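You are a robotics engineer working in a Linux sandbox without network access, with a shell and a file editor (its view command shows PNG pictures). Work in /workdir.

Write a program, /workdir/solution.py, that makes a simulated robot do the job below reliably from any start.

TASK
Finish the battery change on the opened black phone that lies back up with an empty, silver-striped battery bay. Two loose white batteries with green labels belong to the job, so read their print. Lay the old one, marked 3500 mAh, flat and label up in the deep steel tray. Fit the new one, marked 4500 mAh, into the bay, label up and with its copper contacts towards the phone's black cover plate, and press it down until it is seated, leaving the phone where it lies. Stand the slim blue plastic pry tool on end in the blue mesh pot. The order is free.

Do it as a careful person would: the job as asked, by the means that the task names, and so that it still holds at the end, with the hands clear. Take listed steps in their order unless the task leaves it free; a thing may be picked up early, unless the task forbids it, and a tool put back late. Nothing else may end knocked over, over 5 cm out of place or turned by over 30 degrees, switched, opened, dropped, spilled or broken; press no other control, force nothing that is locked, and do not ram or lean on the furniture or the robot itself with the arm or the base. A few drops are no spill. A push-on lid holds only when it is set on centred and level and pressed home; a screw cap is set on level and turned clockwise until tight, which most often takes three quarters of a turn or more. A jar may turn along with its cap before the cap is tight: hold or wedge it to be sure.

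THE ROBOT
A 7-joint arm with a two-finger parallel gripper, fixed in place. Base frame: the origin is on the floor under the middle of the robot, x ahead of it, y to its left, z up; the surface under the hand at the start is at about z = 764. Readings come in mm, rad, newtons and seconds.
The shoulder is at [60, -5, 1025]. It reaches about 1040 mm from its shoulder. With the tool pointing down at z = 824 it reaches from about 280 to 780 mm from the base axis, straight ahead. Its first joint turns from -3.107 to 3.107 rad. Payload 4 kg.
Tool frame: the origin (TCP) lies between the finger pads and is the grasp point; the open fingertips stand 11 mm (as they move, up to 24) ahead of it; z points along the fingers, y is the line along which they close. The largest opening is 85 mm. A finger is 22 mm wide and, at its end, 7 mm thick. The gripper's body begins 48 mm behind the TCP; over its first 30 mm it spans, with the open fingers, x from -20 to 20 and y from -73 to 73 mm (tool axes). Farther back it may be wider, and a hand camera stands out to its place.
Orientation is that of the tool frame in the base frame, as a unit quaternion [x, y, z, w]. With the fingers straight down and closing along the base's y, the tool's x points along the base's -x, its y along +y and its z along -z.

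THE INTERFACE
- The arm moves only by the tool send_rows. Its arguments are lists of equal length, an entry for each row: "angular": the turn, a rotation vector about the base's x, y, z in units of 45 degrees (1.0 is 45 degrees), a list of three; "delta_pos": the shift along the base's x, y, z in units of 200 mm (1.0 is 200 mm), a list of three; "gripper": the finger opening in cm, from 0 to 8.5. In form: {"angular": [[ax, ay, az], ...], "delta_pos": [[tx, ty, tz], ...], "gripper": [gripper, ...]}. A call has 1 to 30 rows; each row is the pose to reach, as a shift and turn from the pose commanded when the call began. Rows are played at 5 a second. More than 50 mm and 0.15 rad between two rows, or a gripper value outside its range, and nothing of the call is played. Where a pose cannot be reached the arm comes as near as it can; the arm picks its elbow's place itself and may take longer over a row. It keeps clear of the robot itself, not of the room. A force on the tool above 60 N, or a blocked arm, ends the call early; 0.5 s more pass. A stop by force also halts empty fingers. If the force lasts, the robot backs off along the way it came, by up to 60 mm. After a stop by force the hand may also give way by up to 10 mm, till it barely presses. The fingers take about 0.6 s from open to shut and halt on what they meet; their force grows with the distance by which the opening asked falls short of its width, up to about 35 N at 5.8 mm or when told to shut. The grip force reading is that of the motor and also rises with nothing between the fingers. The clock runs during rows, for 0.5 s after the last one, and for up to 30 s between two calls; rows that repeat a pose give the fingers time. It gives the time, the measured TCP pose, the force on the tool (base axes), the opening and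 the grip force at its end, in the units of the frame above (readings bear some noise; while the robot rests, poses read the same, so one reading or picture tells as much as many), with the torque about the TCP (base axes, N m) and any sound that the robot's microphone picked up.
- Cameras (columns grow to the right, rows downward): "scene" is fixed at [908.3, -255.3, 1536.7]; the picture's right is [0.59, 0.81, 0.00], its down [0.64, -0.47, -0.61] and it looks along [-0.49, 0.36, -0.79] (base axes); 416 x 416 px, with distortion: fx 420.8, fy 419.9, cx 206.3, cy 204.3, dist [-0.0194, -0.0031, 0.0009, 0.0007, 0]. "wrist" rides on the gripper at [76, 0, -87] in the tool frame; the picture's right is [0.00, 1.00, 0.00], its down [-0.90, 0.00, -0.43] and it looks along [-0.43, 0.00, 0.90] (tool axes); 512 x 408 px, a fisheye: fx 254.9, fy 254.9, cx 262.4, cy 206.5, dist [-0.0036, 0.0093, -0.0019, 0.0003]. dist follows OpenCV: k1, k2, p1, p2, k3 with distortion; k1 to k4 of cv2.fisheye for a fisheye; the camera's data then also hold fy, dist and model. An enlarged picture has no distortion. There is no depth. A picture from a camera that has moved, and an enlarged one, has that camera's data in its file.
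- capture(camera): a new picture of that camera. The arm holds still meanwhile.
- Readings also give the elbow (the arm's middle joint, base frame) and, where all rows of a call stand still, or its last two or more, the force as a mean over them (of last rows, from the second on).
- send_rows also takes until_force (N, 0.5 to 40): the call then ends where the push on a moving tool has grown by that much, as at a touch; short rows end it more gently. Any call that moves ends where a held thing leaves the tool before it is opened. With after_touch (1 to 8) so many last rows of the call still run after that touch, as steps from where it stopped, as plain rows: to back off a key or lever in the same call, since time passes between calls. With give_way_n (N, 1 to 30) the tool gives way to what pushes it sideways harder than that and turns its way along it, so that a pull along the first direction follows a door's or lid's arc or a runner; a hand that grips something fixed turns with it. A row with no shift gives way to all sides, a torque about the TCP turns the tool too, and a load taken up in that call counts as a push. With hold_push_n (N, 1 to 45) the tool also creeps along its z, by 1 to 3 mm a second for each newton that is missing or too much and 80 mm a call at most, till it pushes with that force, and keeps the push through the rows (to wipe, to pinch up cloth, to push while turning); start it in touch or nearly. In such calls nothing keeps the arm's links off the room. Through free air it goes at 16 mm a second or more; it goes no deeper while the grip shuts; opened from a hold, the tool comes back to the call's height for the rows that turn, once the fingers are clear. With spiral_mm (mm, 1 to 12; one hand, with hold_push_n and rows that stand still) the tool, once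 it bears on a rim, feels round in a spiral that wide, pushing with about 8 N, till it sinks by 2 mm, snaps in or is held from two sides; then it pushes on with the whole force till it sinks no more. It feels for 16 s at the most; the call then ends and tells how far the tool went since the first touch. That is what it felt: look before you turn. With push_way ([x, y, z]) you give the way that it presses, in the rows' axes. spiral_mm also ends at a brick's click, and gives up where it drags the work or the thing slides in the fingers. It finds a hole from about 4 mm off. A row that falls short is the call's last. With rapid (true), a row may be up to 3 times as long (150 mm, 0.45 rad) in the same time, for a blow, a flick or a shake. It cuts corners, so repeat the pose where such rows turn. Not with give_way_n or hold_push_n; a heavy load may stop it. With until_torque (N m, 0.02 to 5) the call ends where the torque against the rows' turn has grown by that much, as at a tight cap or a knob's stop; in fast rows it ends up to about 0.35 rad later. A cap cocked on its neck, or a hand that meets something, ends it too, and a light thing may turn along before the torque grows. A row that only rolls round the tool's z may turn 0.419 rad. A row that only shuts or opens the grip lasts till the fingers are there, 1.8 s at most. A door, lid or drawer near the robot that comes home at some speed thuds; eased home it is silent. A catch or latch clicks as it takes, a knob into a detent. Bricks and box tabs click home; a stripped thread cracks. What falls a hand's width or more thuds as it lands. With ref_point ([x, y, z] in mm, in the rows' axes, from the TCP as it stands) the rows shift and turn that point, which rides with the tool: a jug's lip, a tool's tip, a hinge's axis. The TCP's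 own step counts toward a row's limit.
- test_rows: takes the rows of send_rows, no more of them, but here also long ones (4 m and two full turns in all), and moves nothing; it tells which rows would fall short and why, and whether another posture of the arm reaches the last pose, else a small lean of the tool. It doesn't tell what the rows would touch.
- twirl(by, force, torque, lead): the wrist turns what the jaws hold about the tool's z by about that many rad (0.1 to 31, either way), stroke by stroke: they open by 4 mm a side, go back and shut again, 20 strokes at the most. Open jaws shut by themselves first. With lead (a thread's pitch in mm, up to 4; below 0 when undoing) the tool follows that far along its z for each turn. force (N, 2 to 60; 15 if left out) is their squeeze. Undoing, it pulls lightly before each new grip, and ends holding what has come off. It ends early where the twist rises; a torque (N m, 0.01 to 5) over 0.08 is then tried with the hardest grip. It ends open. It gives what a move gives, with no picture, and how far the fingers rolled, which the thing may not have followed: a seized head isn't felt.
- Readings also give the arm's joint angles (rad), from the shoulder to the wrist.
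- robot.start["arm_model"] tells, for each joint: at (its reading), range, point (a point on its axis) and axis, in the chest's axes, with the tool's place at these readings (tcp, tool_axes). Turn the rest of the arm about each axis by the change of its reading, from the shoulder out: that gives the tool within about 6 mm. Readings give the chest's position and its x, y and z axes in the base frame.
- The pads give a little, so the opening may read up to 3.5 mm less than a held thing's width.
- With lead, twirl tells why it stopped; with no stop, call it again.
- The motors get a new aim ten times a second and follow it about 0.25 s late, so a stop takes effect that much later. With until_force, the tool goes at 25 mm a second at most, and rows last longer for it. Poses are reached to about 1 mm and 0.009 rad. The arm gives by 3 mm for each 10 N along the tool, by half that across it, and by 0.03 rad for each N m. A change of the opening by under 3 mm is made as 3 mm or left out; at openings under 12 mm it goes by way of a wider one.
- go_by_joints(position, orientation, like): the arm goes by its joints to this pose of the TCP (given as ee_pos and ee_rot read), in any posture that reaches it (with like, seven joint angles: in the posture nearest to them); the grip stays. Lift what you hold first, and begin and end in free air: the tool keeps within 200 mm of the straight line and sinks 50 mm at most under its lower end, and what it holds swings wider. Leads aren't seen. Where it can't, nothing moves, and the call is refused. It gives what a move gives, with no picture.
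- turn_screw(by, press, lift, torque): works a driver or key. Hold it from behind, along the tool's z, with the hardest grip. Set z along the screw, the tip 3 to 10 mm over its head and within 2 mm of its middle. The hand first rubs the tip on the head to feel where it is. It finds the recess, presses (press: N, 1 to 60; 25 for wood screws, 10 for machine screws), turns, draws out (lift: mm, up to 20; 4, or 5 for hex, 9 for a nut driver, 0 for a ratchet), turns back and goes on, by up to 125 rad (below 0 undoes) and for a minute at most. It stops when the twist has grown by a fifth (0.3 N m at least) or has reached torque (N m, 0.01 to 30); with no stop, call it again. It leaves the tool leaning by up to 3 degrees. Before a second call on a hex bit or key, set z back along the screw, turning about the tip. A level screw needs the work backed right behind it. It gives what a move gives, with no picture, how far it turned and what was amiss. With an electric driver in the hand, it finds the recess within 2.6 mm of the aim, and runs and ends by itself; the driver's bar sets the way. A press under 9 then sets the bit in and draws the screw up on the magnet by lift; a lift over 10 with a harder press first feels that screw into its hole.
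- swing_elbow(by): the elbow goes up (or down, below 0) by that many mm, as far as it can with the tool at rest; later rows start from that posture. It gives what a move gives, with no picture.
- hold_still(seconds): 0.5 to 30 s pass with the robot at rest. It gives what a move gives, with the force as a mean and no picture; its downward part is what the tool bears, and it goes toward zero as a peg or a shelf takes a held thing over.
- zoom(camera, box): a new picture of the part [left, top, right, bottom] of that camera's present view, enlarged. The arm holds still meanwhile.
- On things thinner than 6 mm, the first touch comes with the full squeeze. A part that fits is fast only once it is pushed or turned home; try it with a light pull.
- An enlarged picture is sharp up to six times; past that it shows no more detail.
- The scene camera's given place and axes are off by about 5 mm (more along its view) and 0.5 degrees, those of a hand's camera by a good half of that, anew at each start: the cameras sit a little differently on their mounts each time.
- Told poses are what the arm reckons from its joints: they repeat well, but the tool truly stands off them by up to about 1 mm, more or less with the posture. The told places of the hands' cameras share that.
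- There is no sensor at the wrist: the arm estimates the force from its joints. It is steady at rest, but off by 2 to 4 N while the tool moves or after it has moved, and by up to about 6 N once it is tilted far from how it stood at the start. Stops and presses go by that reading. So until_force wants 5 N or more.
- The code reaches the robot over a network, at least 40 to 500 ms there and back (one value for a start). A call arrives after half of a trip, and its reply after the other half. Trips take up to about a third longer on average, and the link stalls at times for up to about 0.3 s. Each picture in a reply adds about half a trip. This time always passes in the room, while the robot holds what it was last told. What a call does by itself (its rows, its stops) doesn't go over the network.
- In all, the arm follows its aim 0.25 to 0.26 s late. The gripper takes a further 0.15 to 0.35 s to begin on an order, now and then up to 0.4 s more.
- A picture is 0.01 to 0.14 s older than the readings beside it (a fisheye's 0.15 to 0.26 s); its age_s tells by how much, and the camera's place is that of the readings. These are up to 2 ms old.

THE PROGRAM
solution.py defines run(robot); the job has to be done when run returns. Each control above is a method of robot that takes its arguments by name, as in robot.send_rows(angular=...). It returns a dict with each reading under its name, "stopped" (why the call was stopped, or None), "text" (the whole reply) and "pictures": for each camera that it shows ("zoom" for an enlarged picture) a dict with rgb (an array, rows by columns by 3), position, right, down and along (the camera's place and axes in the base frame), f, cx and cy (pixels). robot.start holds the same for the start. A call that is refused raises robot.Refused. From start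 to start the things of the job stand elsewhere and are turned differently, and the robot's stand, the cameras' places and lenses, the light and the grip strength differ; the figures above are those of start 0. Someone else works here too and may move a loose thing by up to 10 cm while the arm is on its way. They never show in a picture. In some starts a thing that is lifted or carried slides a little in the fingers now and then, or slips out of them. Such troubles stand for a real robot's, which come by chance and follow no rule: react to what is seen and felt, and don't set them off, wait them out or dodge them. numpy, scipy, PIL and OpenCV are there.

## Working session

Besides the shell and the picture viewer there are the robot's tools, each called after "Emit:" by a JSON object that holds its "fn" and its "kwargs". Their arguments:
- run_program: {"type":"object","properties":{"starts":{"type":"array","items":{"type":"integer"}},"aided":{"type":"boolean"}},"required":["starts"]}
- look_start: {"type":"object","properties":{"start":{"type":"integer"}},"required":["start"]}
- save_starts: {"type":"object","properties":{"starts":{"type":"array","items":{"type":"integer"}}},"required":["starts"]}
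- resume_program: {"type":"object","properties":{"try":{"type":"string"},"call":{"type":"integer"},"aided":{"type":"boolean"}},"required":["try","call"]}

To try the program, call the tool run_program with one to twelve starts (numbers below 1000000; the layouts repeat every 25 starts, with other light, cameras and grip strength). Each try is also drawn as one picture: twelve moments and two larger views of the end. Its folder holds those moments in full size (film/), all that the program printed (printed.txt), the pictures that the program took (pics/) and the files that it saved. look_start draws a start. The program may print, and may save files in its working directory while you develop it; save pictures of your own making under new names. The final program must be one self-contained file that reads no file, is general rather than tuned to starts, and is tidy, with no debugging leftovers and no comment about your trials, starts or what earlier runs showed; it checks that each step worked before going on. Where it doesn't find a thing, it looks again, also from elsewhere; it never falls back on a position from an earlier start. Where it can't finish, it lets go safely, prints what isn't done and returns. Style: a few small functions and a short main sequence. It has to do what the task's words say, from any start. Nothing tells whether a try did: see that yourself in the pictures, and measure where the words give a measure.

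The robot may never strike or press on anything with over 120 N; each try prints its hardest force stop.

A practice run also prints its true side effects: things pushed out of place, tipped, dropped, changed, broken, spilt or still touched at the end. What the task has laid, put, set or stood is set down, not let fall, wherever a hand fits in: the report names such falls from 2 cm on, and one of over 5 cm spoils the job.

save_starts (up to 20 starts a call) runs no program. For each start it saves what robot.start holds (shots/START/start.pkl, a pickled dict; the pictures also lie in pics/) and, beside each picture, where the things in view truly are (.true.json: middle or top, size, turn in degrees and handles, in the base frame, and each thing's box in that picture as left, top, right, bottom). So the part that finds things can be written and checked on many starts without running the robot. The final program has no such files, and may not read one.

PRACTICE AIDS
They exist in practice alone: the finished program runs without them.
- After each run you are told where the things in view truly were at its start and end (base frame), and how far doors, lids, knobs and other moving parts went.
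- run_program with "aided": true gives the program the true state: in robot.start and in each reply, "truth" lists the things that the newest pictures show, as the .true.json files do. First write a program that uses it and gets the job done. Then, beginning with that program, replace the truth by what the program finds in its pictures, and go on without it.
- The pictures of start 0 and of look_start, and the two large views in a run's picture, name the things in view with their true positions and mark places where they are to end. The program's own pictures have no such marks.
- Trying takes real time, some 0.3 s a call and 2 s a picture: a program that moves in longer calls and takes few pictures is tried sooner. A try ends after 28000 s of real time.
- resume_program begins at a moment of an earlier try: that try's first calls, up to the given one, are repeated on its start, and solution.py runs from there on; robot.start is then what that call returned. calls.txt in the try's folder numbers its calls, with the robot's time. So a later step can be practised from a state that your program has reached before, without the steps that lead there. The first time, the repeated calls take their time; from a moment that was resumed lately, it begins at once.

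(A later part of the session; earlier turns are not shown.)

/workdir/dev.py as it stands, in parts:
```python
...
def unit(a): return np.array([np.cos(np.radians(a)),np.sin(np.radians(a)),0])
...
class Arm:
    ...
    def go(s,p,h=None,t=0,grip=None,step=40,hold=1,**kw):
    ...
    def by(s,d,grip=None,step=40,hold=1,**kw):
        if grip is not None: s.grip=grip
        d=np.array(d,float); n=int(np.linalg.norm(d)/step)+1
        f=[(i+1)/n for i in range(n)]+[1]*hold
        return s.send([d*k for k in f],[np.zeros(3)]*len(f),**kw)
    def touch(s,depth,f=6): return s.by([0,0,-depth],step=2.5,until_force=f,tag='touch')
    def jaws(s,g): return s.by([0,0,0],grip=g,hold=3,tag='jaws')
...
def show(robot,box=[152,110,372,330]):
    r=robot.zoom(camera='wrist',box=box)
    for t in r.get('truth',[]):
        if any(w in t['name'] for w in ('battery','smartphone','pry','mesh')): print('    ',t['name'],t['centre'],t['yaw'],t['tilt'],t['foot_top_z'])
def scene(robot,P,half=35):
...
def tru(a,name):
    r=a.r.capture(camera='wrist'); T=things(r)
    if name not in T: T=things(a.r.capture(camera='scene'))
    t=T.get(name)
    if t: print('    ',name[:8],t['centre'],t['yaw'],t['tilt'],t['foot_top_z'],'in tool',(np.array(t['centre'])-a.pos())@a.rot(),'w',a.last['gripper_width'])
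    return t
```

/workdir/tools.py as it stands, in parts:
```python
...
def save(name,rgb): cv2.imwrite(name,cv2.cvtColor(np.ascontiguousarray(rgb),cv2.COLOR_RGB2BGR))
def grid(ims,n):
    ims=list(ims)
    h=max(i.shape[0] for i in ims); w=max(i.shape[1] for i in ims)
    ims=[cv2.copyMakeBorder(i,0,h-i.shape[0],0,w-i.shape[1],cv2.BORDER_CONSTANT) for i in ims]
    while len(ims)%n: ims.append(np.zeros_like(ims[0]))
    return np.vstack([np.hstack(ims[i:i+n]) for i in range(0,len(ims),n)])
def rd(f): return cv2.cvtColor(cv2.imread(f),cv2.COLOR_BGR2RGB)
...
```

Emit:
{"fn": "run_program", "kwargs": {"starts": [14], "aided": true}}

```text
start 14: the program ran to its end; ended at 221 s after 134 calls; force stops 0; side effects: none; picture: runs/009_start14/film.png
truly, at the start (base frame, mm): old 3500 mAh battery middle [474.0, 333.0, 766.0], turned -45.0 degrees; inside of the steel wash tray top [302.0, 272.0, 767.0], turned -115.0 degrees; smartphone middle [473.0, 202.0, 770.0], turned -48.0 degrees; pry tool middle [517.0, 44.0, 770.0], turned -39.0 degrees; blue tool pot top [587.0, -7.0, 767.0], turned -45.0 degrees; mesh tool pot middle [587.0, -7.0, 808.0], turned -45.0 degrees; small work mat top [516.0, 143.0, 767.0], turned -45.0 degrees; thick usb plug middle [729.0, -99.0, 774.0], turned 25.0 degrees; new 4500 mAh battery middle [605.0, 160.0, 769.0], turned -45.0 degrees; display frame middle [739.0, -35.0, 767.0], turned -32.0 degrees; bent tweezers middle [728.0, 72.0, 765.0], turned -36.0 degrees; bent tweezer leg middle [735.0, 71.0, 765.0], turned to -0.0 degrees (shut 0.0, open 5.0); board shield middle [509.0, 234.0, 773.0], turned -48.0 degrees; crumpled tissue middle [775.0, 124.0, 773.0], its own corners [[737.0, 120.0, 764.0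], [781.0, 91.0, 765.0], [815.0, 128.0, 772.0], [772.0, 159.0, 768.0]], 86% lying open; rubber sheet middle [805.0, -77.0, 762.0], turned -45.0 degrees; spare parts box middle [796.0, 266.0, 1024.0], turned -45.0 degrees
truly, at the end (base frame, mm): old 3500 mAh battery middle [473.0, 331.0, 766.0], turned -45.0 degrees; inside of the steel wash tray top [302.0, 272.0, 767.0], turned -115.0 degrees; smartphone middle [473.0, 202.0, 770.0], turned -48.0 degrees; pry tool middle [517.0, 44.0, 770.0], turned -39.0 degrees; blue tool pot top [587.0, -7.0, 767.0], turned -45.0 degrees; sim tray middle [496.0, 251.0, 771.0], turned 42.0 degrees; board shield middle [510.0, 234.0, 773.0], turned -48.0 degrees; display pack middle [573.0, 434.0, 774.0], turned -53.0 degrees; jar lid middle [485.0, 505.0, 847.0], turned -45.0 degrees; white phone power key middle [513.0, 187.0, 771.0], slid to -0.0 (shut 0.0, open 0.0); rubber band tangle middle [485.0, 505.0, 810.0], turned 105.0 degrees; rubber band jar middle [485.0, 505.0, 808.0], turned -45.0 degrees; rubber band tangle middle [485.0, 505.0, 798.0], turned 55.0 degrees; shallow bench drawer middle [442.0, 249.0, 707.0], slid to 0.0 (shut 0.0, open 270.0); earbud case lid middle [357.0, 450.0, 779.0], turned to -0.0 degrees (shut 0.0, open 100.0); rubber band tangle middle [485.0, 505.0, 786.0], turned 5.0 degrees
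truly, parts that move: bent tweezer leg turns from 0 (shut) to 5 (open) degrees: -0 at the start, -0 to -0 on the way, -0 at the end; shallow bench drawer slides from 0 (shut) to 270 (open) mm: 0 at the start, 0 to 0 on the way, 0 at the end; white phone power key slides from 0 (shut) to 0 (open) mm: -0 at the start, -0 to -0 on the way, -0 at the end; white phone charging port slides from 0 (shut) to 0 (open) mm: 0 at the start, 0 to 0 on the way, 0 at the end; earbud case lid turns from 0 (shut) to 100 (open) degrees: -0 at the start, -0 to -0 on the way, -0 at the end
0.8 j7 -2.719 
jaws 172.3 [473.3 331.7 783.4] [-134.97   -0.11]  F [-0.1, 0.1, 7.4] w 60.0 35.1 j7 -2.721 
lift 174.4 [472.8 330.7 785.2] [-134.97   -0.  ]  F [0.5, 1.1, 0.2] w 60.0 35.1 j7 -2.721 
lift 176.4 [472.7 330.9 797.5] [-134.97   -0.  ]  F [0.5, 0.5, 0.3] w 60.0 35.0 j7 -2.728 
     old 3500 [472.0, 331.0, 780.0] -45.0 0 [778.0, 782.0] in tool [ 0.42  0.57 17.5 ] w 60.0
touch 179.6 [473.1 331.1 783.4] [-134.97   -0.  ]  the force on the tool  F [-0.9, -0.2, 2.1] w 60.0 34.7 j7 -2.717 
jaws 181.6 [473.2 331.1 783.4] [-134.97   -0.  ]  F [-0.3, 0.3, 1.4] w 66.9 0.0 j7 -2.719 
     old 3500 [473.0, 331.0, 766.0] -45.0 0 [764.0, 768.0] in tool [-0.35  0.21 32.4 ] w 66.9
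== old 3500 mAh battery 4 0
touch 186.8 [472.9 331.2 781.6] [-134.97    0.11]  the force on the tool  F [-0.4, -0.5, 1.6] w 66.9 0.1 j7 -2.716 
pre 188.0 [473.2 331.2 781.4] [-134.97   -0.  ]  F [-1.7, -1.9, 8.2] w 67.5 1.6 j7 -2.714 
jaws 190.5 [474.1 332.  783.5] [-134.97   -0.11]  F [-1.4, -1.1, 10.9] w 60.0 35.0 j7 -2.716 
lift 192.7 [473.4 331.1 784.6] [-134.97    0.47]  F [0.3, 0.2, -0.2] w 60.0 35.2 j7 -2.717 
lift 194.8 [473.3 331.1 797.4] [-134.87    0.32]  F [-0.4, 1.1, -1.0] w 60.0 34.8 j7 -2.723 
     old 3500 [472.0, 331.0, 780.0] -45.0 1 [778.0, 783.0] in tool [ 0.89  0.81 17.41] w 60.0
touch 197.8 [472.8 331.9 783.5] [-134.97    0.26]  the force on the tool  F [-0.4, 0.3, 0.7] w 60.0 35.5 j7 -2.717 
jaws 199.9 [472.8 331.8 783.5] [-134.97    0.26]  F [0.0, 0.7, 0.6] w 66.9 0.0 j7 -2.717 
     old 3500 [472.0, 331.0, 766.0] -45.0 0 [764.0, 768.0] in tool [ 0.49 -0.2  32.7 ] w 66.9
== old 3500 mAh battery 2 58
touch 205.0 [472.3 330.9 781.5] [-135.08   -0.  ]  the force on the tool  F [0.5, 0.8, 1.4] w 66.9 0.1 j7 -2.71 
pre 206.2 [472.3 330.8 781.4] [-135.08   -0.  ]  F [-0.4, 0.3, 4.4] w 67.2 0.1 j7 -2.709 
jaws 208.4 [473.2 331.1 783.5] [-135.23   -0.11]  F [-1.9, -0.3, 7.5] w 60.0 17.7 j7 -2.712 
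lift 210.5 [472.8 330.5 784.8] [-135.08   -0.09]  F [-0.1, 0.0, -0.6] w 60.0 17.9 j7 -2.709 
lift 212.5 [472.9 331.2 797.4] [-135.08   -0.19]  F [-0.6, -0.1, -0.6] w 60.0 17.8 j7 -2.716 
     old 3500 [473.0, 331.0, 780.0] -45.0 0 [778.0, 782.0] in tool [ 0.13 -0.26 17.4 ] w 60.0
touch 215.7 [473.  331.  783.5] [-135.08   -0.09]  the force on the tool  F [-1.9, 0.9, 0.7] w 60.0 17.6 j7 -2.707 
jaws 217.7 [473.  331.  783.6] [-135.23   -0.09]  F [-1.5, 1.0, 0.0] w 67.2 0.2 j7 -2.709 
     old 3500 [473.0, 331.0, 766.0] -45.0 0 [764.0, 768.0] in tool [-0.75  0.01 32.6 ] w 67.2
```

```bash
cd /workdir; grep -v '^pre' runs/009_start14/printed.txt | sed 's/ j7.*//; s/\[-13[0-9.]* *[-0-9. ]*\]//; s/the force on the tool//' | awk '/^==/{n=0} {n++; if(n<=6)print}' | cut -c1-120 | head -54
```

```text
== new 4500 mAh battery 0 55
touch 10.0 [605.5 160.2 784.5]     F [-0.3, 1.4, 2.0] w 67.2 0.0
jaws 12.2 [606.2 159.9 786.4]   F [1.5, 0.8, 3.4] w 60.0 22.4
lift 13.9 [604.5 159.4 787.7]   F [0.6, 0.7, -0.4] w 60.0 21.9
lift 15.9 [605.1 159.8 800.4]   F [-0.1, 1.1, -0.2] w 60.0 22.2
     new 4500 [605.0, 160.0, 783.0] -45.0 0 [781.0, 785.0] in tool [-0.03  0.19 17.4 ] w 60.0
== new 4500 mAh battery 0 0
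touch 26.2 [605.1 160.2 784.3]     F [-0.2, 0.4, 3.0] w 67.2 0.0
jaws 28.4 [605.5 160.2 786.6]   F [0.0, 1.0, 5.2] w 60.0 36.6
lift 30.1 [604.6 160.  787.9]   F [-0.8, 0.1, -0.2] w 60.0 36.7
lift 32.1 [604.6 159.8 800.6]   F [-0.6, -0.2, -0.8] w 60.0 37.2
     new 4500 [604.0, 160.0, 783.0] -45.0 0 [781.0, 785.0] in tool [ 0.35  0.51 17.6 ] w 60.0
== new 4500 mAh battery 2 55
touch 42.5 [605.8 159.5 784.4]     F [-1.8, 1.1, 1.6] w 66.9 0.1
jaws 46.2 [607.  159.9 786.2]   F [-1.4, 0.6, 6.8] w 60.0 21.4
lift 48.2 [605.4 159.6 787.4]   F [-0.8, 1.1, -0.3] w 60.0 21.3
lift 50.2 [605.1 159.6 800.8]   F [-0.3, 0.4, -0.4] w 60.0 21.5
     new 4500 [604.0, 159.0, 783.0] -45.0 0 [781.0, 786.0] in tool [ 1.12  0.36 17.81] w 60.0
== new 4500 mAh battery 2 0
touch 60.7 [605.2 158.6 784.4]     F [-2.2, -0.1, 1.6] w 67.2 0.0
jaws 64.2 [606.3 159.1 786.4]   F [-0.6, 0.4, 5.8] w 60.0 36.7
lift 66.2 [604.6 158.4 787.7]   F [-1.5, 0.7, -0.7] w 60.0 36.5
lift 68.3 [604.5 158.4 799.9]   F [-2.1, 0.7, -1.4] w 60.0 36.7
     new 4500 [604.0, 158.0, 782.0] -45.0 0 [780.0, 785.0] in tool [ 0.59  0.09 17.9 ] w 60.0
== new 4500 mAh battery 4 0
touch 78.6 [604.6 159.3 784.4]     F [-0.4, -0.4, 1.8] w 66.9 0.0
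jaws 82.1 [605.1 160.  786.5]   F [-2.4, -0.4, 9.1] w 60.0 35.9
lift 84.4 [604.  159.5 788.6]   F [-0.6, -0.3, -0.6] w 60.0 36.2
lift 86.4 [604.4 159.4 800. ]   F [-1.5, -0.4, -0.8] w 60.0 35.8
     new 4500 [603.0, 159.0, 782.0] -45.0 0 [780.0, 785.0] in tool [ 1.36  0.79 17.99] w 60.0
== new 4500 mAh battery 2 58
touch 96.6 [603.8 159.  784.4]     F [0.6, -0.1, 2.0] w 67.2 0.2
jaws 99.7 [604.9 158.7 786.3]   F [-0.7, -0.5, 7.4] w 60.0 18.0
lift 101.7 [603.5 159.3 788.5]   F [0.3, 0.5, -0.3] w 60.0 17.7
lift 103.7 [603.4 159.  800.6]   F [0.7, 1.2, 0.2] w 60.0 17.2
     new 4500 [603.0, 159.0, 783.0] -45.0 0 [781.0, 786.0] in tool [ 0.16  0.31 17.6 ] w 60.0
== old 3500 mAh battery 0 55
touch 118.2 [474.8 333.3 781.4]     F [-1.3, -0.4, 1.9] w 67.2 0.0
jaws 120.4 [475.7 333.8 783.6]   F [-0.5, 0.3, 4.0] w 60.0 22.5
lift 122.1 [475.2 332.8 784.7]   F [-0.1, -0.4, 0.2] w 60.0 22.7
lift 124.1 [475.2 333.1 797.1]   F [-0.7, 0.0, -0.8] w 60.0 22.7
     old 3500 [474.0, 332.0, 780.0] -45.0 0 [777.0, 782.0] in tool [ 1.59  0.06 17.1 ] w 60.0
== old 3500 mAh battery 0 0
touch 134.2 [474.5 332.2 781.4]     F [0.0, -0.7, 3.3] w 67.2 0.5
jaws 136.6 [473.6 333.6 783.4]   F [-0.1, 0.8, 6.6] w 60.0 36.6
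lift 138.2 [473.6 332.4 785.5]   F [0.3, 0.3, 1.2] w 60.0 36.1
lift 140.3 [473.6 332.6 797.1]   F [-0.1, 0.6, -0.3] w 60.0 36.1
     old 3500 [473.0, 332.0, 780.0] -45.0 0 [778.0, 782.0] in tool [ 0.86 -0.03 17.1 ] w 60.0
== old 3500 mAh battery 2 55
touch 150.6 [473.6 332.  781.6]     F [-0.7, 1.8, 1.5] w 66.9 0.1
jaws 154.2 [474.6 332.6 783.6]   F [-1.9, 1.5, 7.8] w 60.0 22.7
lift 156.2 [473.5 331.8 785.2]   F [-0.9, 1.6, 0.0] w 60.0 22.4
lift 158.3 [473.6 332.2 797.1]   F [0.1, 1.5, -0.4] w 60.0 23.2
     old 3500 [473.0, 331.0, 780.0] -45.0 0 [778.0, 782.0] in tool [ 1.27 -0.42 17.1 ] w 60.0
```

```bash
cd /workdir; grep -n "164.2" runs/008_start7/calls.txt; python3 - <<'E'
s=open('dev.py').read()
s=s.replace("""    for t in r.get('truth',[]):
        if any(w in t['name'] for w in ('battery','smartphone','pry','mesh')):""","""    for t in r.get('truth',[]):
        if any(w in t['name'] for w in WATCH):""")
s+="WATCH=['new','smartphone']\n"
open('dev.py','w').write(s)
E
cat > exp.py <<'E'
def run(robot):
    a=Arm(robot); a.grip=67; name='new 4500 mAh battery'
    a.by(-Z*2); a.jaws(0); a.by(Z*6,step=1.5,tag='lift'); a.by(Z*14,step=5,tag='lift'); tru(a,name); a.by(Z*50,tag='lift'); tru(a,name)
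    c=np.array([559,50,770.])-17.3*unit(45); h=-135
    a.go([c[0],c[1],850],h)
    for i in range(2): a.go([c[0],c[1],800],h,tag='hover')
    show(robot)
    a.touch(20); show(robot)
    a.jaws(68); a.by(Z*30); show(robot)
    a.jaws(0)
    a.touch(35)
    for i in range(8):
        r=a.by(-Z*3,hold=2,tag='press')
    a.by(Z*54); a.jaws(85); show(robot)
E
cat dev.py exp.py > solution.py
```

```text
91:91 164.2 s send_rows
```

Emit:
{"fn": "resume_program", "kwargs": {"try": "runs/008_start7", "call": 91, "aided": true}}

```text
start 7: the program ran to its end; ended at 201 s after 29 calls; force stops 0; side effects: none; picture: runs/010_start7/film.png
truly, at the start (base frame, mm): old 3500 mAh battery middle [544.0, 191.0, 766.0], turned -45.0 degrees; inside of the steel wash tray top [387.0, 135.0, 767.0], turned -78.0 degrees; smartphone middle [559.0, 50.0, 770.0], turned -45.0 degrees; pry tool middle [589.0, -39.0, 770.0], turned 167.0 degrees; mesh tool pot middle [658.0, -148.0, 808.0], turned -45.0 degrees; small work mat top [587.0, 2.0, 767.0], turned -45.0 degrees; board shield middle [593.0, 84.0, 773.0], turned -45.0 degrees; new 4500 mAh battery middle [676.0, 19.0, 769.0], turned -45.0 degrees; steel wash tray middle [387.0, 135.0, 779.0], turned -78.0 degrees; bent tweezers middle [799.0, -69.0, 765.0], turned -36.0 degrees; spare parts box middle [798.0, 194.0, 1024.0], turned -44.0 degrees; shallow bench drawer middle [513.0, 107.0, 707.0], slid to 0.0 (shut 0.0, open 270.0); bent tweezer leg middle [805.0, -70.0, 765.0], turned to -0.0 degrees (shut 0.0, open 5.0); spare parts box middle [800.0, 197.0, 997.0], turned -44.0 degrees; spare parts box middle [867.0, 125.0, 1024.0], turned -45.0 degrees; spare parts box middle [801.0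, 196.0, 970.0], turned -45.0 degrees
truly, at the end (base frame, mm): old 3500 mAh battery middle [544.0, 191.0, 766.0], turned -45.0 degrees; inside of the steel wash tray top [387.0, 135.0, 767.0], turned -78.0 degrees; smartphone middle [562.0, 50.0, 770.0], turned -45.0 degrees; pry tool middle [590.0, -39.0, 770.0], turned 167.0 degrees; blue tool pot top [669.0, -153.0, 767.0], turned -45.0 degrees; new 4500 mAh battery middle [549.0, 37.0, 772.0], turned -45.0 degrees; tiny screw middle [559.0, 90.0, 773.0], turned -45.0 degrees; tiny screw middle [602.0, 47.0, 773.0], turned -45.0 degrees; white phone power key middle [602.0, 37.0, 771.0], slid to -0.0 (shut 0.0, open 0.0); white phone charging port middle [506.0, -6.0, 771.0], slid to -0.0 (shut 0.0, open 0.0); small work mat top [588.0, 2.0, 767.0], turned -45.0 degrees; board shield middle [596.0, 84.0, 773.0], turned -45.0 degrees; sim tray middle [581.0, 101.0, 771.0], turned 45.0 degrees; tiny screw middle [591.0, 122.0, 773.0], turned -45.0 degrees; tiny screw middle [634.0, 79.0, 773.0], turned -45.0 degrees; shallow bench drawer middle [513.0, 107.0, 707.0], slid to 0.0 (shut 0.0, open 270.0)
truly, parts that move: shallow bench drawer slides from 0 (shut) to 270 (open) mm: 0 at the start, 0 to 0 on the way, 0 at the end; bent tweezer leg turns from 0 (shut) to 5 (open) degrees: -0 at the start, -0 to -0 on the way, -0 at the end; earbud case lid turns from 0 (shut) to 100 (open) degrees: -0 at the start, -0 to -0 on the way, -0 at the end; heat button slides from 0 (shut) to 2 (open) mm: -0 at the start, -0 to -0 on the way, -0 at the end; vacuum button slides from 0 (shut) to 2 (open) mm: -0 at the start, -0 to -0 on the way, -0 at the end; white phone power key slides from 0 (shut) to 0 (open) mm: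 -0 at the start, -0 to -0 on the way, -0 at the end; white phone charging port slides from 0 (shut) to 0 (open) mm: 0 at the start, 0 to 0 on the way, -0 at the end
.4] [-135.08   -0.26]  F [-0.4, 0.0, 6.8] w 59.8 28.9 j7 -2.101 
lift 169.2 [675.6  19.2 787.1] [-135.08   -0.15]  F [0.9, 0.1, 0.0] w 59.8 28.9 j7 -2.1 
lift 170.7 [675.9  19.1 802.2] [-135.08   -0.15]  F [1.4, -0.9, -0.6] w 59.8 28.6 j7 -2.105 
     new 4500 [675.0, 19.0, 785.0] -45.0 0 [783.0, 787.0] in tool [ 0.75  0.55 17.2 ] w 59.8
lift 172.2 [676.   19.2 852. ] [-135.08   -0.15]  F [1.6, -0.6, -1.2] w 59.8 28.8 j7 -2.126 
     new 4500 [676.0, 19.0, 835.0] -45.0 0 [833.0, 837.0] in tool [ 0.19 -0.16 17.  ] w 59.8
hover 175.3 [547.   37.4 799.7] [-134.97    0.06]  F [1.6, -0.4, -1.5] w 59.8 29.0 j7 -2.037 
hover 176.4 [547.5  38.3 799.7] [-134.97    0.06]  F [2.0, -1.0, -1.4] w 59.8 28.3 j7 -2.039 
     smartphone [559.0, 50.0, 770.0] -45.0 0 [767.0, 774.0]
     new 4500 mAh battery [547.0, 38.0, 783.0] -45.0 0 [780.0, 785.0]
touch 178.4 [547.6  38.3 793.1] [-134.97   -0.  ]  the force on the tool  F [0.5, -0.5, 0.0] w 59.8 28.7 j7 -2.033 
     smartphone [559.0, 50.0, 770.0] -45.0 0 [767.0, 774.0]
     new 4500 mAh battery [547.0, 38.0, 776.0] -45.0 0 [773.0, 778.0]
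jaws 180.5 [547.6  38.3 793.1] [-134.97   -0.  ]  F [0.9, -0.5, -0.2] w 67.9 0.0 j7 -2.033 
     smartphone [559.0, 50.0, 770.0] -45.0 0 [767.0, 774.0]
     new 4500 mAh battery [546.0, 37.0, 773.0] -45.0 0 [771.0, 775.0]
jaws 183.9 [546.7  38.4 823. ] [-135.08   -0.04]  F [0.3, -0.2, -1.4] w 0.0 24.0 j7 -2.058 
touch 187.2 [547.5  38.5 797.9] [-134.97   -0.04] : the force on the tool F [0.6, 0.1, 0.5] w 0.0 20.7 j7 -2.037 {'heard': 'snap'}
press 188.4 [547.5  38.5 797.9] [-134.97   -0.11]  F [0.0, 1.0, 5.3] w 0.0 20.9 j7 -2.033 
press 189.7 [547.7  38.5 797.8] [-134.97   -0.11]  F [-2.5, -0.2, 11.2] w 0.0 21.0 j7 -2.035 
press 190.9 [547.9  38.4 797.7] [-134.97   -0.26]  F [-3.2, 0.7, 16.7] w 0.0 20.9 j7 -2.033 
press 192.2 [548.   38.4 797.7] [-134.97   -0.21]  F [-3.6, 0.2, 22.0] w 0.0 20.4 j7 -2.032 
press 193.4 [548.3  38.4 797.6] [-134.97   -0.32]  F [-5.2, 0.1, 27.7] w 0.0 20.9 j7 -2.032 
press 194.7 [548.8  38.4 797.8] [-134.97   -0.32]  F [-6.7, 0.1, 33.3] w 0.0 20.8 j7 -2.032 
press 195.9 [549.3  38.4 797.7] [-134.97   -0.42]  F [-7.1, -0.4, 38.6] w 0.0 21.0 j7 -2.032 
press 197.2 [549.8  38.4 797.2] [-134.97   -0.42]  F [-7.9, 0.6, 44.0] w 0.0 20.7 j7 -2.03 
jaws 200.7 [547.2  37.9 828. ] [-135.08   -0.  ]  F [0.3, -0.8, -0.5] w 85.0 0.1 j7 -2.058 
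     smartphone [562.0, 50.0, 770.0] -45.0 0 [767.0, 774.0]
     new 4500 mAh battery [549.0, 37.0, 772.0] -45.0 0 [770.0, 774.0]
```

```bash
cd /workdir; head -12 runs/010_start7/printed.txt | cut -c1-140; python3 -c "
from tools import *
import glob
fs=sorted(glob.glob('runs/010_start7/pics/*zoom.png')); print(len(fs))
save('view/a.png',grid([rd(f) for f in fs[-3:]],3))
"
```

```text
jaws 167.3 [677.3  18.4 786.4] [-135.08   -0.26]  F [-0.4, 0.0, 6.8] w 59.8 28.9 j7 -2.101 
lift 169.2 [675.6  19.2 787.1] [-135.08   -0.15]  F [0.9, 0.1, 0.0] w 59.8 28.9 j7 -2.1 
lift 170.7 [675.9  19.1 802.2] [-135.08   -0.15]  F [1.4, -0.9, -0.6] w 59.8 28.6 j7 -2.105 
     new 4500 [675.0, 19.0, 785.0] -45.0 0 [783.0, 787.0] in tool [ 0.75  0.55 17.2 ] w 59.8
lift 172.2 [676.   19.2 852. ] [-135.08   -0.15]  F [1.6, -0.6, -1.2] w 59.8 28.8 j7 -2.126 
     new 4500 [676.0, 19.0, 835.0] -45.0 0 [833.0, 837.0] in tool [ 0.19 -0.16 17.  ] w 59.8
hover 175.3 [547.   37.4 799.7] [-134.97    0.06]  F [1.6, -0.4, -1.5] w 59.8 29.0 j7 -2.037 
hover 176.4 [547.5  38.3 799.7] [-134.97    0.06]  F [2.0, -1.0, -1.4] w 59.8 28.3 j7 -2.039 
     smartphone [559.0, 50.0, 770.0] -45.0 0 [767.0, 774.0]
     new 4500 mAh battery [547.0, 38.0, 783.0] -45.0 0 [780.0, 785.0]
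touch 178.4 [547.6  38.3 793.1] [-134.97   -0.  ]  the force on the tool  F [0.5, -0.5, 0.0] w 59.8 28.7 j7 -2.033 
     smartphone [559.0, 50.0, 770.0] -45.0 0 [767.0, 774.0]
4
```

View /workdir/view/a.png

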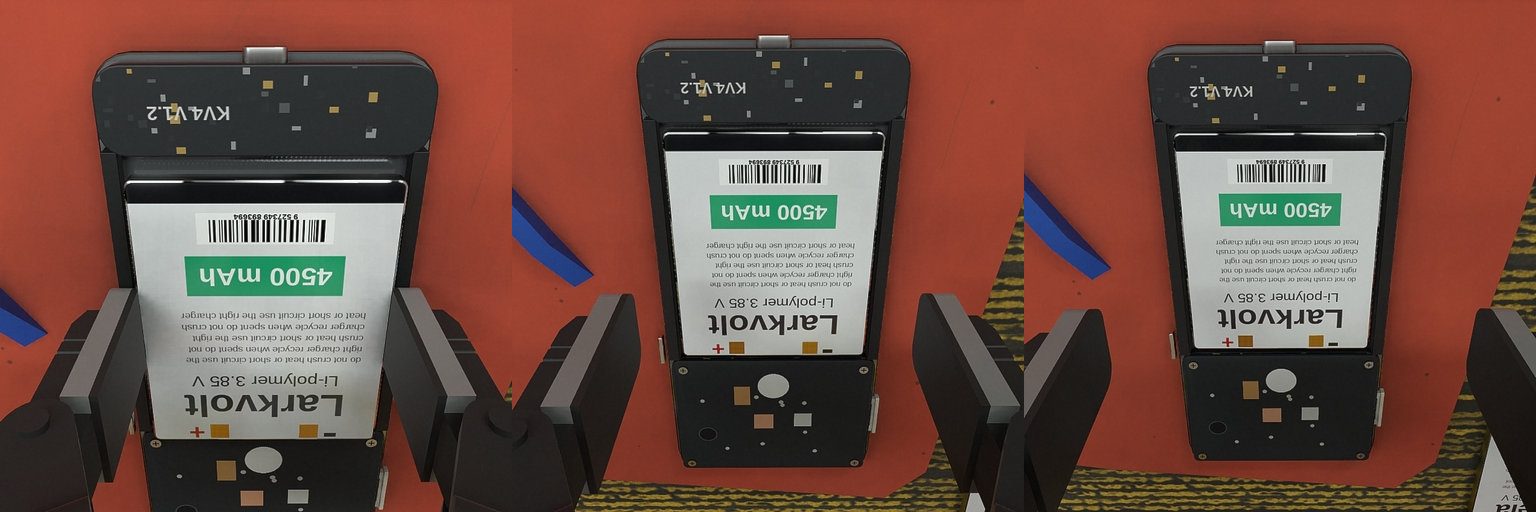

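```bash
cd /workdir
cat > p1_base.py <<'E'
"""Finish a phone's battery change: old battery into the tray, new one into the bay, pry tool into the pot.

Lengths are in mm and angles in degrees. The hand's orientation is given by its heading (the side its
camera stands out to) and its tilt (positive raises the camera's side).
"""
from collections import namedtuple

import cv2
import numpy as np
from scipy.optimize import least_squares
from scipy.spatial.transform import Rotation

UP = np.array([0.0, 0.0, 1.0])
BENCH = 764.0                 # rough height of the bench; contacts are found by touch
TRAVEL = BENCH + 140          # the empty hand clears everything on the bench at this height


class Trouble(Exception):
    """A step did not work out and has to be looked at again."""


# ---------------------------------------------------------------- geometry

def wrap(angle, period=360):
    return (angle + period / 2) % period - period / 2


def unit(angle):
    return np.array([np.cos(np.radians(angle)), np.sin(np.radians(angle)), 0.0])


def bearing(vector):
    return np.degrees(np.arctan2(vector[1], vector[0]))


def at_height(point, z):
    return np.array([point[0], point[1], z])


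def turn(yaw, pitch=0.0, roll=0.0):
    return Rotation.from_euler("ZYX", [yaw, pitch, roll], degrees=True).as_matrix()


def hand_axes(heading, tilt=0.0, roll=0.0):
    return turn(heading, -tilt, roll + 180)


def tip_reach(opening):
    """How far the fingertips stand ahead of the TCP."""
    return float(np.interp(opening, [20, 40, 60, 70, 85], [24.2, 22.4, 18.8, 16.1, 11.0]))


class Pose(namedtuple("Pose", "p yaw pitch roll", defaults=(0.0, 0.0))):
    """A thing's place: the middle of its upper face, with x along its length."""

    @property
    def axes(self):
        return turn(self.yaw, self.pitch, self.roll)

    @property
    def lean(self):
        return np.degrees(np.arccos(np.clip(self.axes[2, 2], -1, 1)))

    def to_base(self, points):
        return self.p + np.asarray(points) @ self.axes.T

    def to_own(self, points):
        return (np.asarray(points) - self.p) @ self.axes


# ---------------------------------------------------------------- the arm and its camera

class Arm:
    def __init__(self, robot):
        self.robot, self.state, self.opening = robot, robot.start, 85.0
        self.sounds = ""
        self.camera_error = np.zeros(3)
        self.lens = lens = robot.start["pictures"]["wrist"]
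        self.camera_place = (lens["position"] - self.pos) @ self.axes
        self.camera_axes = np.array([lens["right"], lens["down"], lens["along"]]) @ self.axes

    @property
    def pos(self):
        return np.array(self.state["ee_pos"], float)

    @property
    def axes(self):
        return Rotation.from_quat(self.state["ee_rot"]).as_matrix()

    @property
    def angles(self):
        """Heading, tilt and roll; the heading counts whole turns the way the last joint does."""
        heading, pitch, roll = Rotation.from_matrix(self.axes).as_euler("ZYX", degrees=True)
        near = bearing(self.pos) + np.degrees(self.state["joint angles"][6])
        return np.array([near + wrap(heading - near), -pitch, wrap(roll - 180)])

    @property
    def width(self):
        return self.state["gripper_width"]

    @property
    def push(self):
        return np.array(self.state.get("mean force", self.state["contact_force"]), float)

    def play(self, shifts, turns, **options):
        """Play rows of shifts and turns from the present pose; tell whether a touch ended them."""
        done_shift, done_turn = np.zeros(3), Rotation.identity()
        for first in range(0, len(shifts), 30):
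            rows = range(first, min(first + 30, len(shifts)))
            self.state = self.robot.send_rows(
                delta_pos=[((shifts[i] - done_shift) / 200).tolist() for i in rows],
                angular=[((turns[i] * done_turn.inv()).as_rotvec(degrees=True) / 45).tolist() for i in rows],
                gripper=[self.opening / 10] * len(rows), **options)
            self.sounds += str(self.state.get("heard", ""))
            stop = self.state["stopped"]
            if stop and "as was asked" in stop:
                return True
            if stop:
                raise Trouble(stop.split(";")[0])
            done_shift, done_turn = shifts[rows[-1]], turns[rows[-1]]
        return False

    @staticmethod
    def ramp(rows, rest):
        """Shares of a move row by row, eased in and out, with some rows at rest after it."""
        speeds = [0.5] + [1.0] * int(rows) + [0.5]
        return list(np.cumsum(speeds) / sum(speeds)) + [1.0] * rest

    def go(self, point, heading, tilt=0.0, roll=0.0, step=40.0, rest=1, **options):
        """Move in a straight line, turning the way round that keeps the last joint within its range."""
        start, shift, back = self.angles, point - self.pos, self.axes.T
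        change = np.array([bearing(point) + wrap(heading - bearing(point)), tilt, roll]) - start
        shares = self.ramp(max(np.linalg.norm(shift) / step, np.linalg.norm(change) / 7.5), rest)
        turns = [Rotation.from_matrix(hand_axes(*(start + k * change)) @ back) for k in shares]
        return self.play([k * shift for k in shares], turns, **options)

    def shift(self, vector, step=40.0, rest=1, spin=0.0, **options):
        """Move by a vector and turn about the vertical, from the pose last commanded."""
        shares = self.ramp(max(np.linalg.norm(vector) / step, abs(spin) / 7.5), rest)
        turns = [Rotation.from_rotvec(k * spin * UP, degrees=True) for k in shares]
        return self.play([k * np.asarray(vector) for k in shares], turns, **options)

    def touch(self, depth):
        """Go down slowly by this much at most; tell whether something was met."""
        return self.shift(-depth * UP, step=2.5, until_force=6)

    def set_opening(self, opening):
        self.opening = opening
        self.shift(np.zeros(3), rest=2)

    def look(self, point, radius):
        """An enlarged picture of the hand's camera that takes in this much round a point."""
        eye = self.pos + self.axes @ self.camera_place
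        rays = np.array([point + radius * unit(a) - eye for a in range(0, 360, 30)]) @ self.axes @ self.camera_axes.T
        off_axis = np.hypot(rays[:, 0], rays[:, 1])
        pixels = rays[:, :2] * (self.lens["f"] * np.arctan2(off_axis, rays[:, 2]) / off_axis)[:, None]
        pixels = np.clip(pixels, -170, 170) + [self.lens["cx"], self.lens["cy"]]
        low, high = pixels.min(0), pixels.max(0)
        return self.zoom(np.r_[low, np.maximum(high, low + 30)])

    def zoom(self, box):
        picture = self.robot.zoom(camera="wrist", box=[int(v) for v in box])["pictures"]["zoom"]
        return View(picture, self.axes @ self.camera_error)


class View:
    """An undistorted picture with its camera."""

    def __init__(self, picture, error=0.0):
        self.rgb = np.asarray(picture["rgb"], np.float32)
        self.eye = np.array(picture["position"], float) - error
        lens = np.array([[picture["f"], 0, picture["cx"]], [0, picture["f"], picture["cy"]], [0, 0, 1]])
        self.matrix = lens @ np.array([picture["right"], picture["down"], picture["along"]])

    def pixels(self, points):
        rays = (points - self.eye) @ self.matrix.T
        return rays[..., :2] / np.maximum(rays[..., 2:], 1e-6)

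    def rays(self, pixels):
        pixels = np.asarray(pixels, float)
        return np.concatenate([pixels, np.ones_like(pixels[..., :1])], -1) @ np.linalg.inv(self.matrix).T

    def on_level(self, pixels, z):
        rays = self.rays(pixels)
        return self.eye + rays * (z - self.eye[2]) / rays[..., 2:]

    def from_above(self, image, pose, length, width, mm):
        """Resample an image in a pose's plane: columns run along its x, rows along its y."""
        size = np.array([round(length / mm), round(width / mm)])
        corner = pose.to_base(np.append(-(size - 1) / 2 * mm, 0))
        plane = np.column_stack([pose.axes[:, 0] * mm, pose.axes[:, 1] * mm, corner - self.eye])
        return cv2.warpPerspective(image, self.matrix @ plane, tuple(size.tolist()),
                                   flags=cv2.INTER_LINEAR | cv2.WARP_INVERSE_MAP)
E
cat > collect.py <<'E'
import pickle
def run(robot):
    a=Arm(robot); out=[]; T={t['name']:t for t in robot.start['truth']}
    zoom=robot.zoom
    class R:
        def __getattr__(s,k): return getattr(robot,k)
        def zoom(s,**k):
            r=zoom(**k); T.update({t['name']:t for t in r['truth']})
            out.append(dict(tag=tag,pic=r['pictures']['zoom'],pos=a.pos,axes=a.axes,T=dict(T))); return r
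    a.robot=R()
    a.go(at_height(a.pos,1120),a.angles[0])
    for az in (-5,20,45):
        a.go(at_height(500*unit(az),1120),az,10,rest=2); tag='survey'
        a.zoom([122,10,402,290])
    for name,tag,z,rad in (('steel wash tray','tray',TRAVEL+20,110),('old 3500 mAh battery','old',TRAVEL,110),('smartphone','phone',TRAVEL,120),('new 4500 mAh battery','new',TRAVEL,110),('pry tool','pry',TRAVEL,110),('mesh tool pot','pot',TRAVEL+50,100)):
        if name not in T: print('missing',name); continue
        c=at_height(T[name]['centre'],T[name]['foot_top_z'][1]); az=bearing(c)
        a.go(at_height(c-50*unit(az),z),az,rest=2)
        a.look(c,rad)
        if tag in ('old','new'): tag+='2'; a.look(c,55)
        if tag=='phone':
            b=c-18*unit(T[name]['yaw']+90); tag='bay'
            for h in (az,az+120,az-120):
                a.go(at_height(b-20*unit(h),840),h,rest=2); a.look(b,62)
            a.go(at_height(a.pos,TRAVEL),az)
    pickle.dump(out,open('out.pkl','wb'))
    a.go(np.array([400,-250,1000.]),-30)
E
cat p1_base.py collect.py > solution.py
```

```text
(no output)
```

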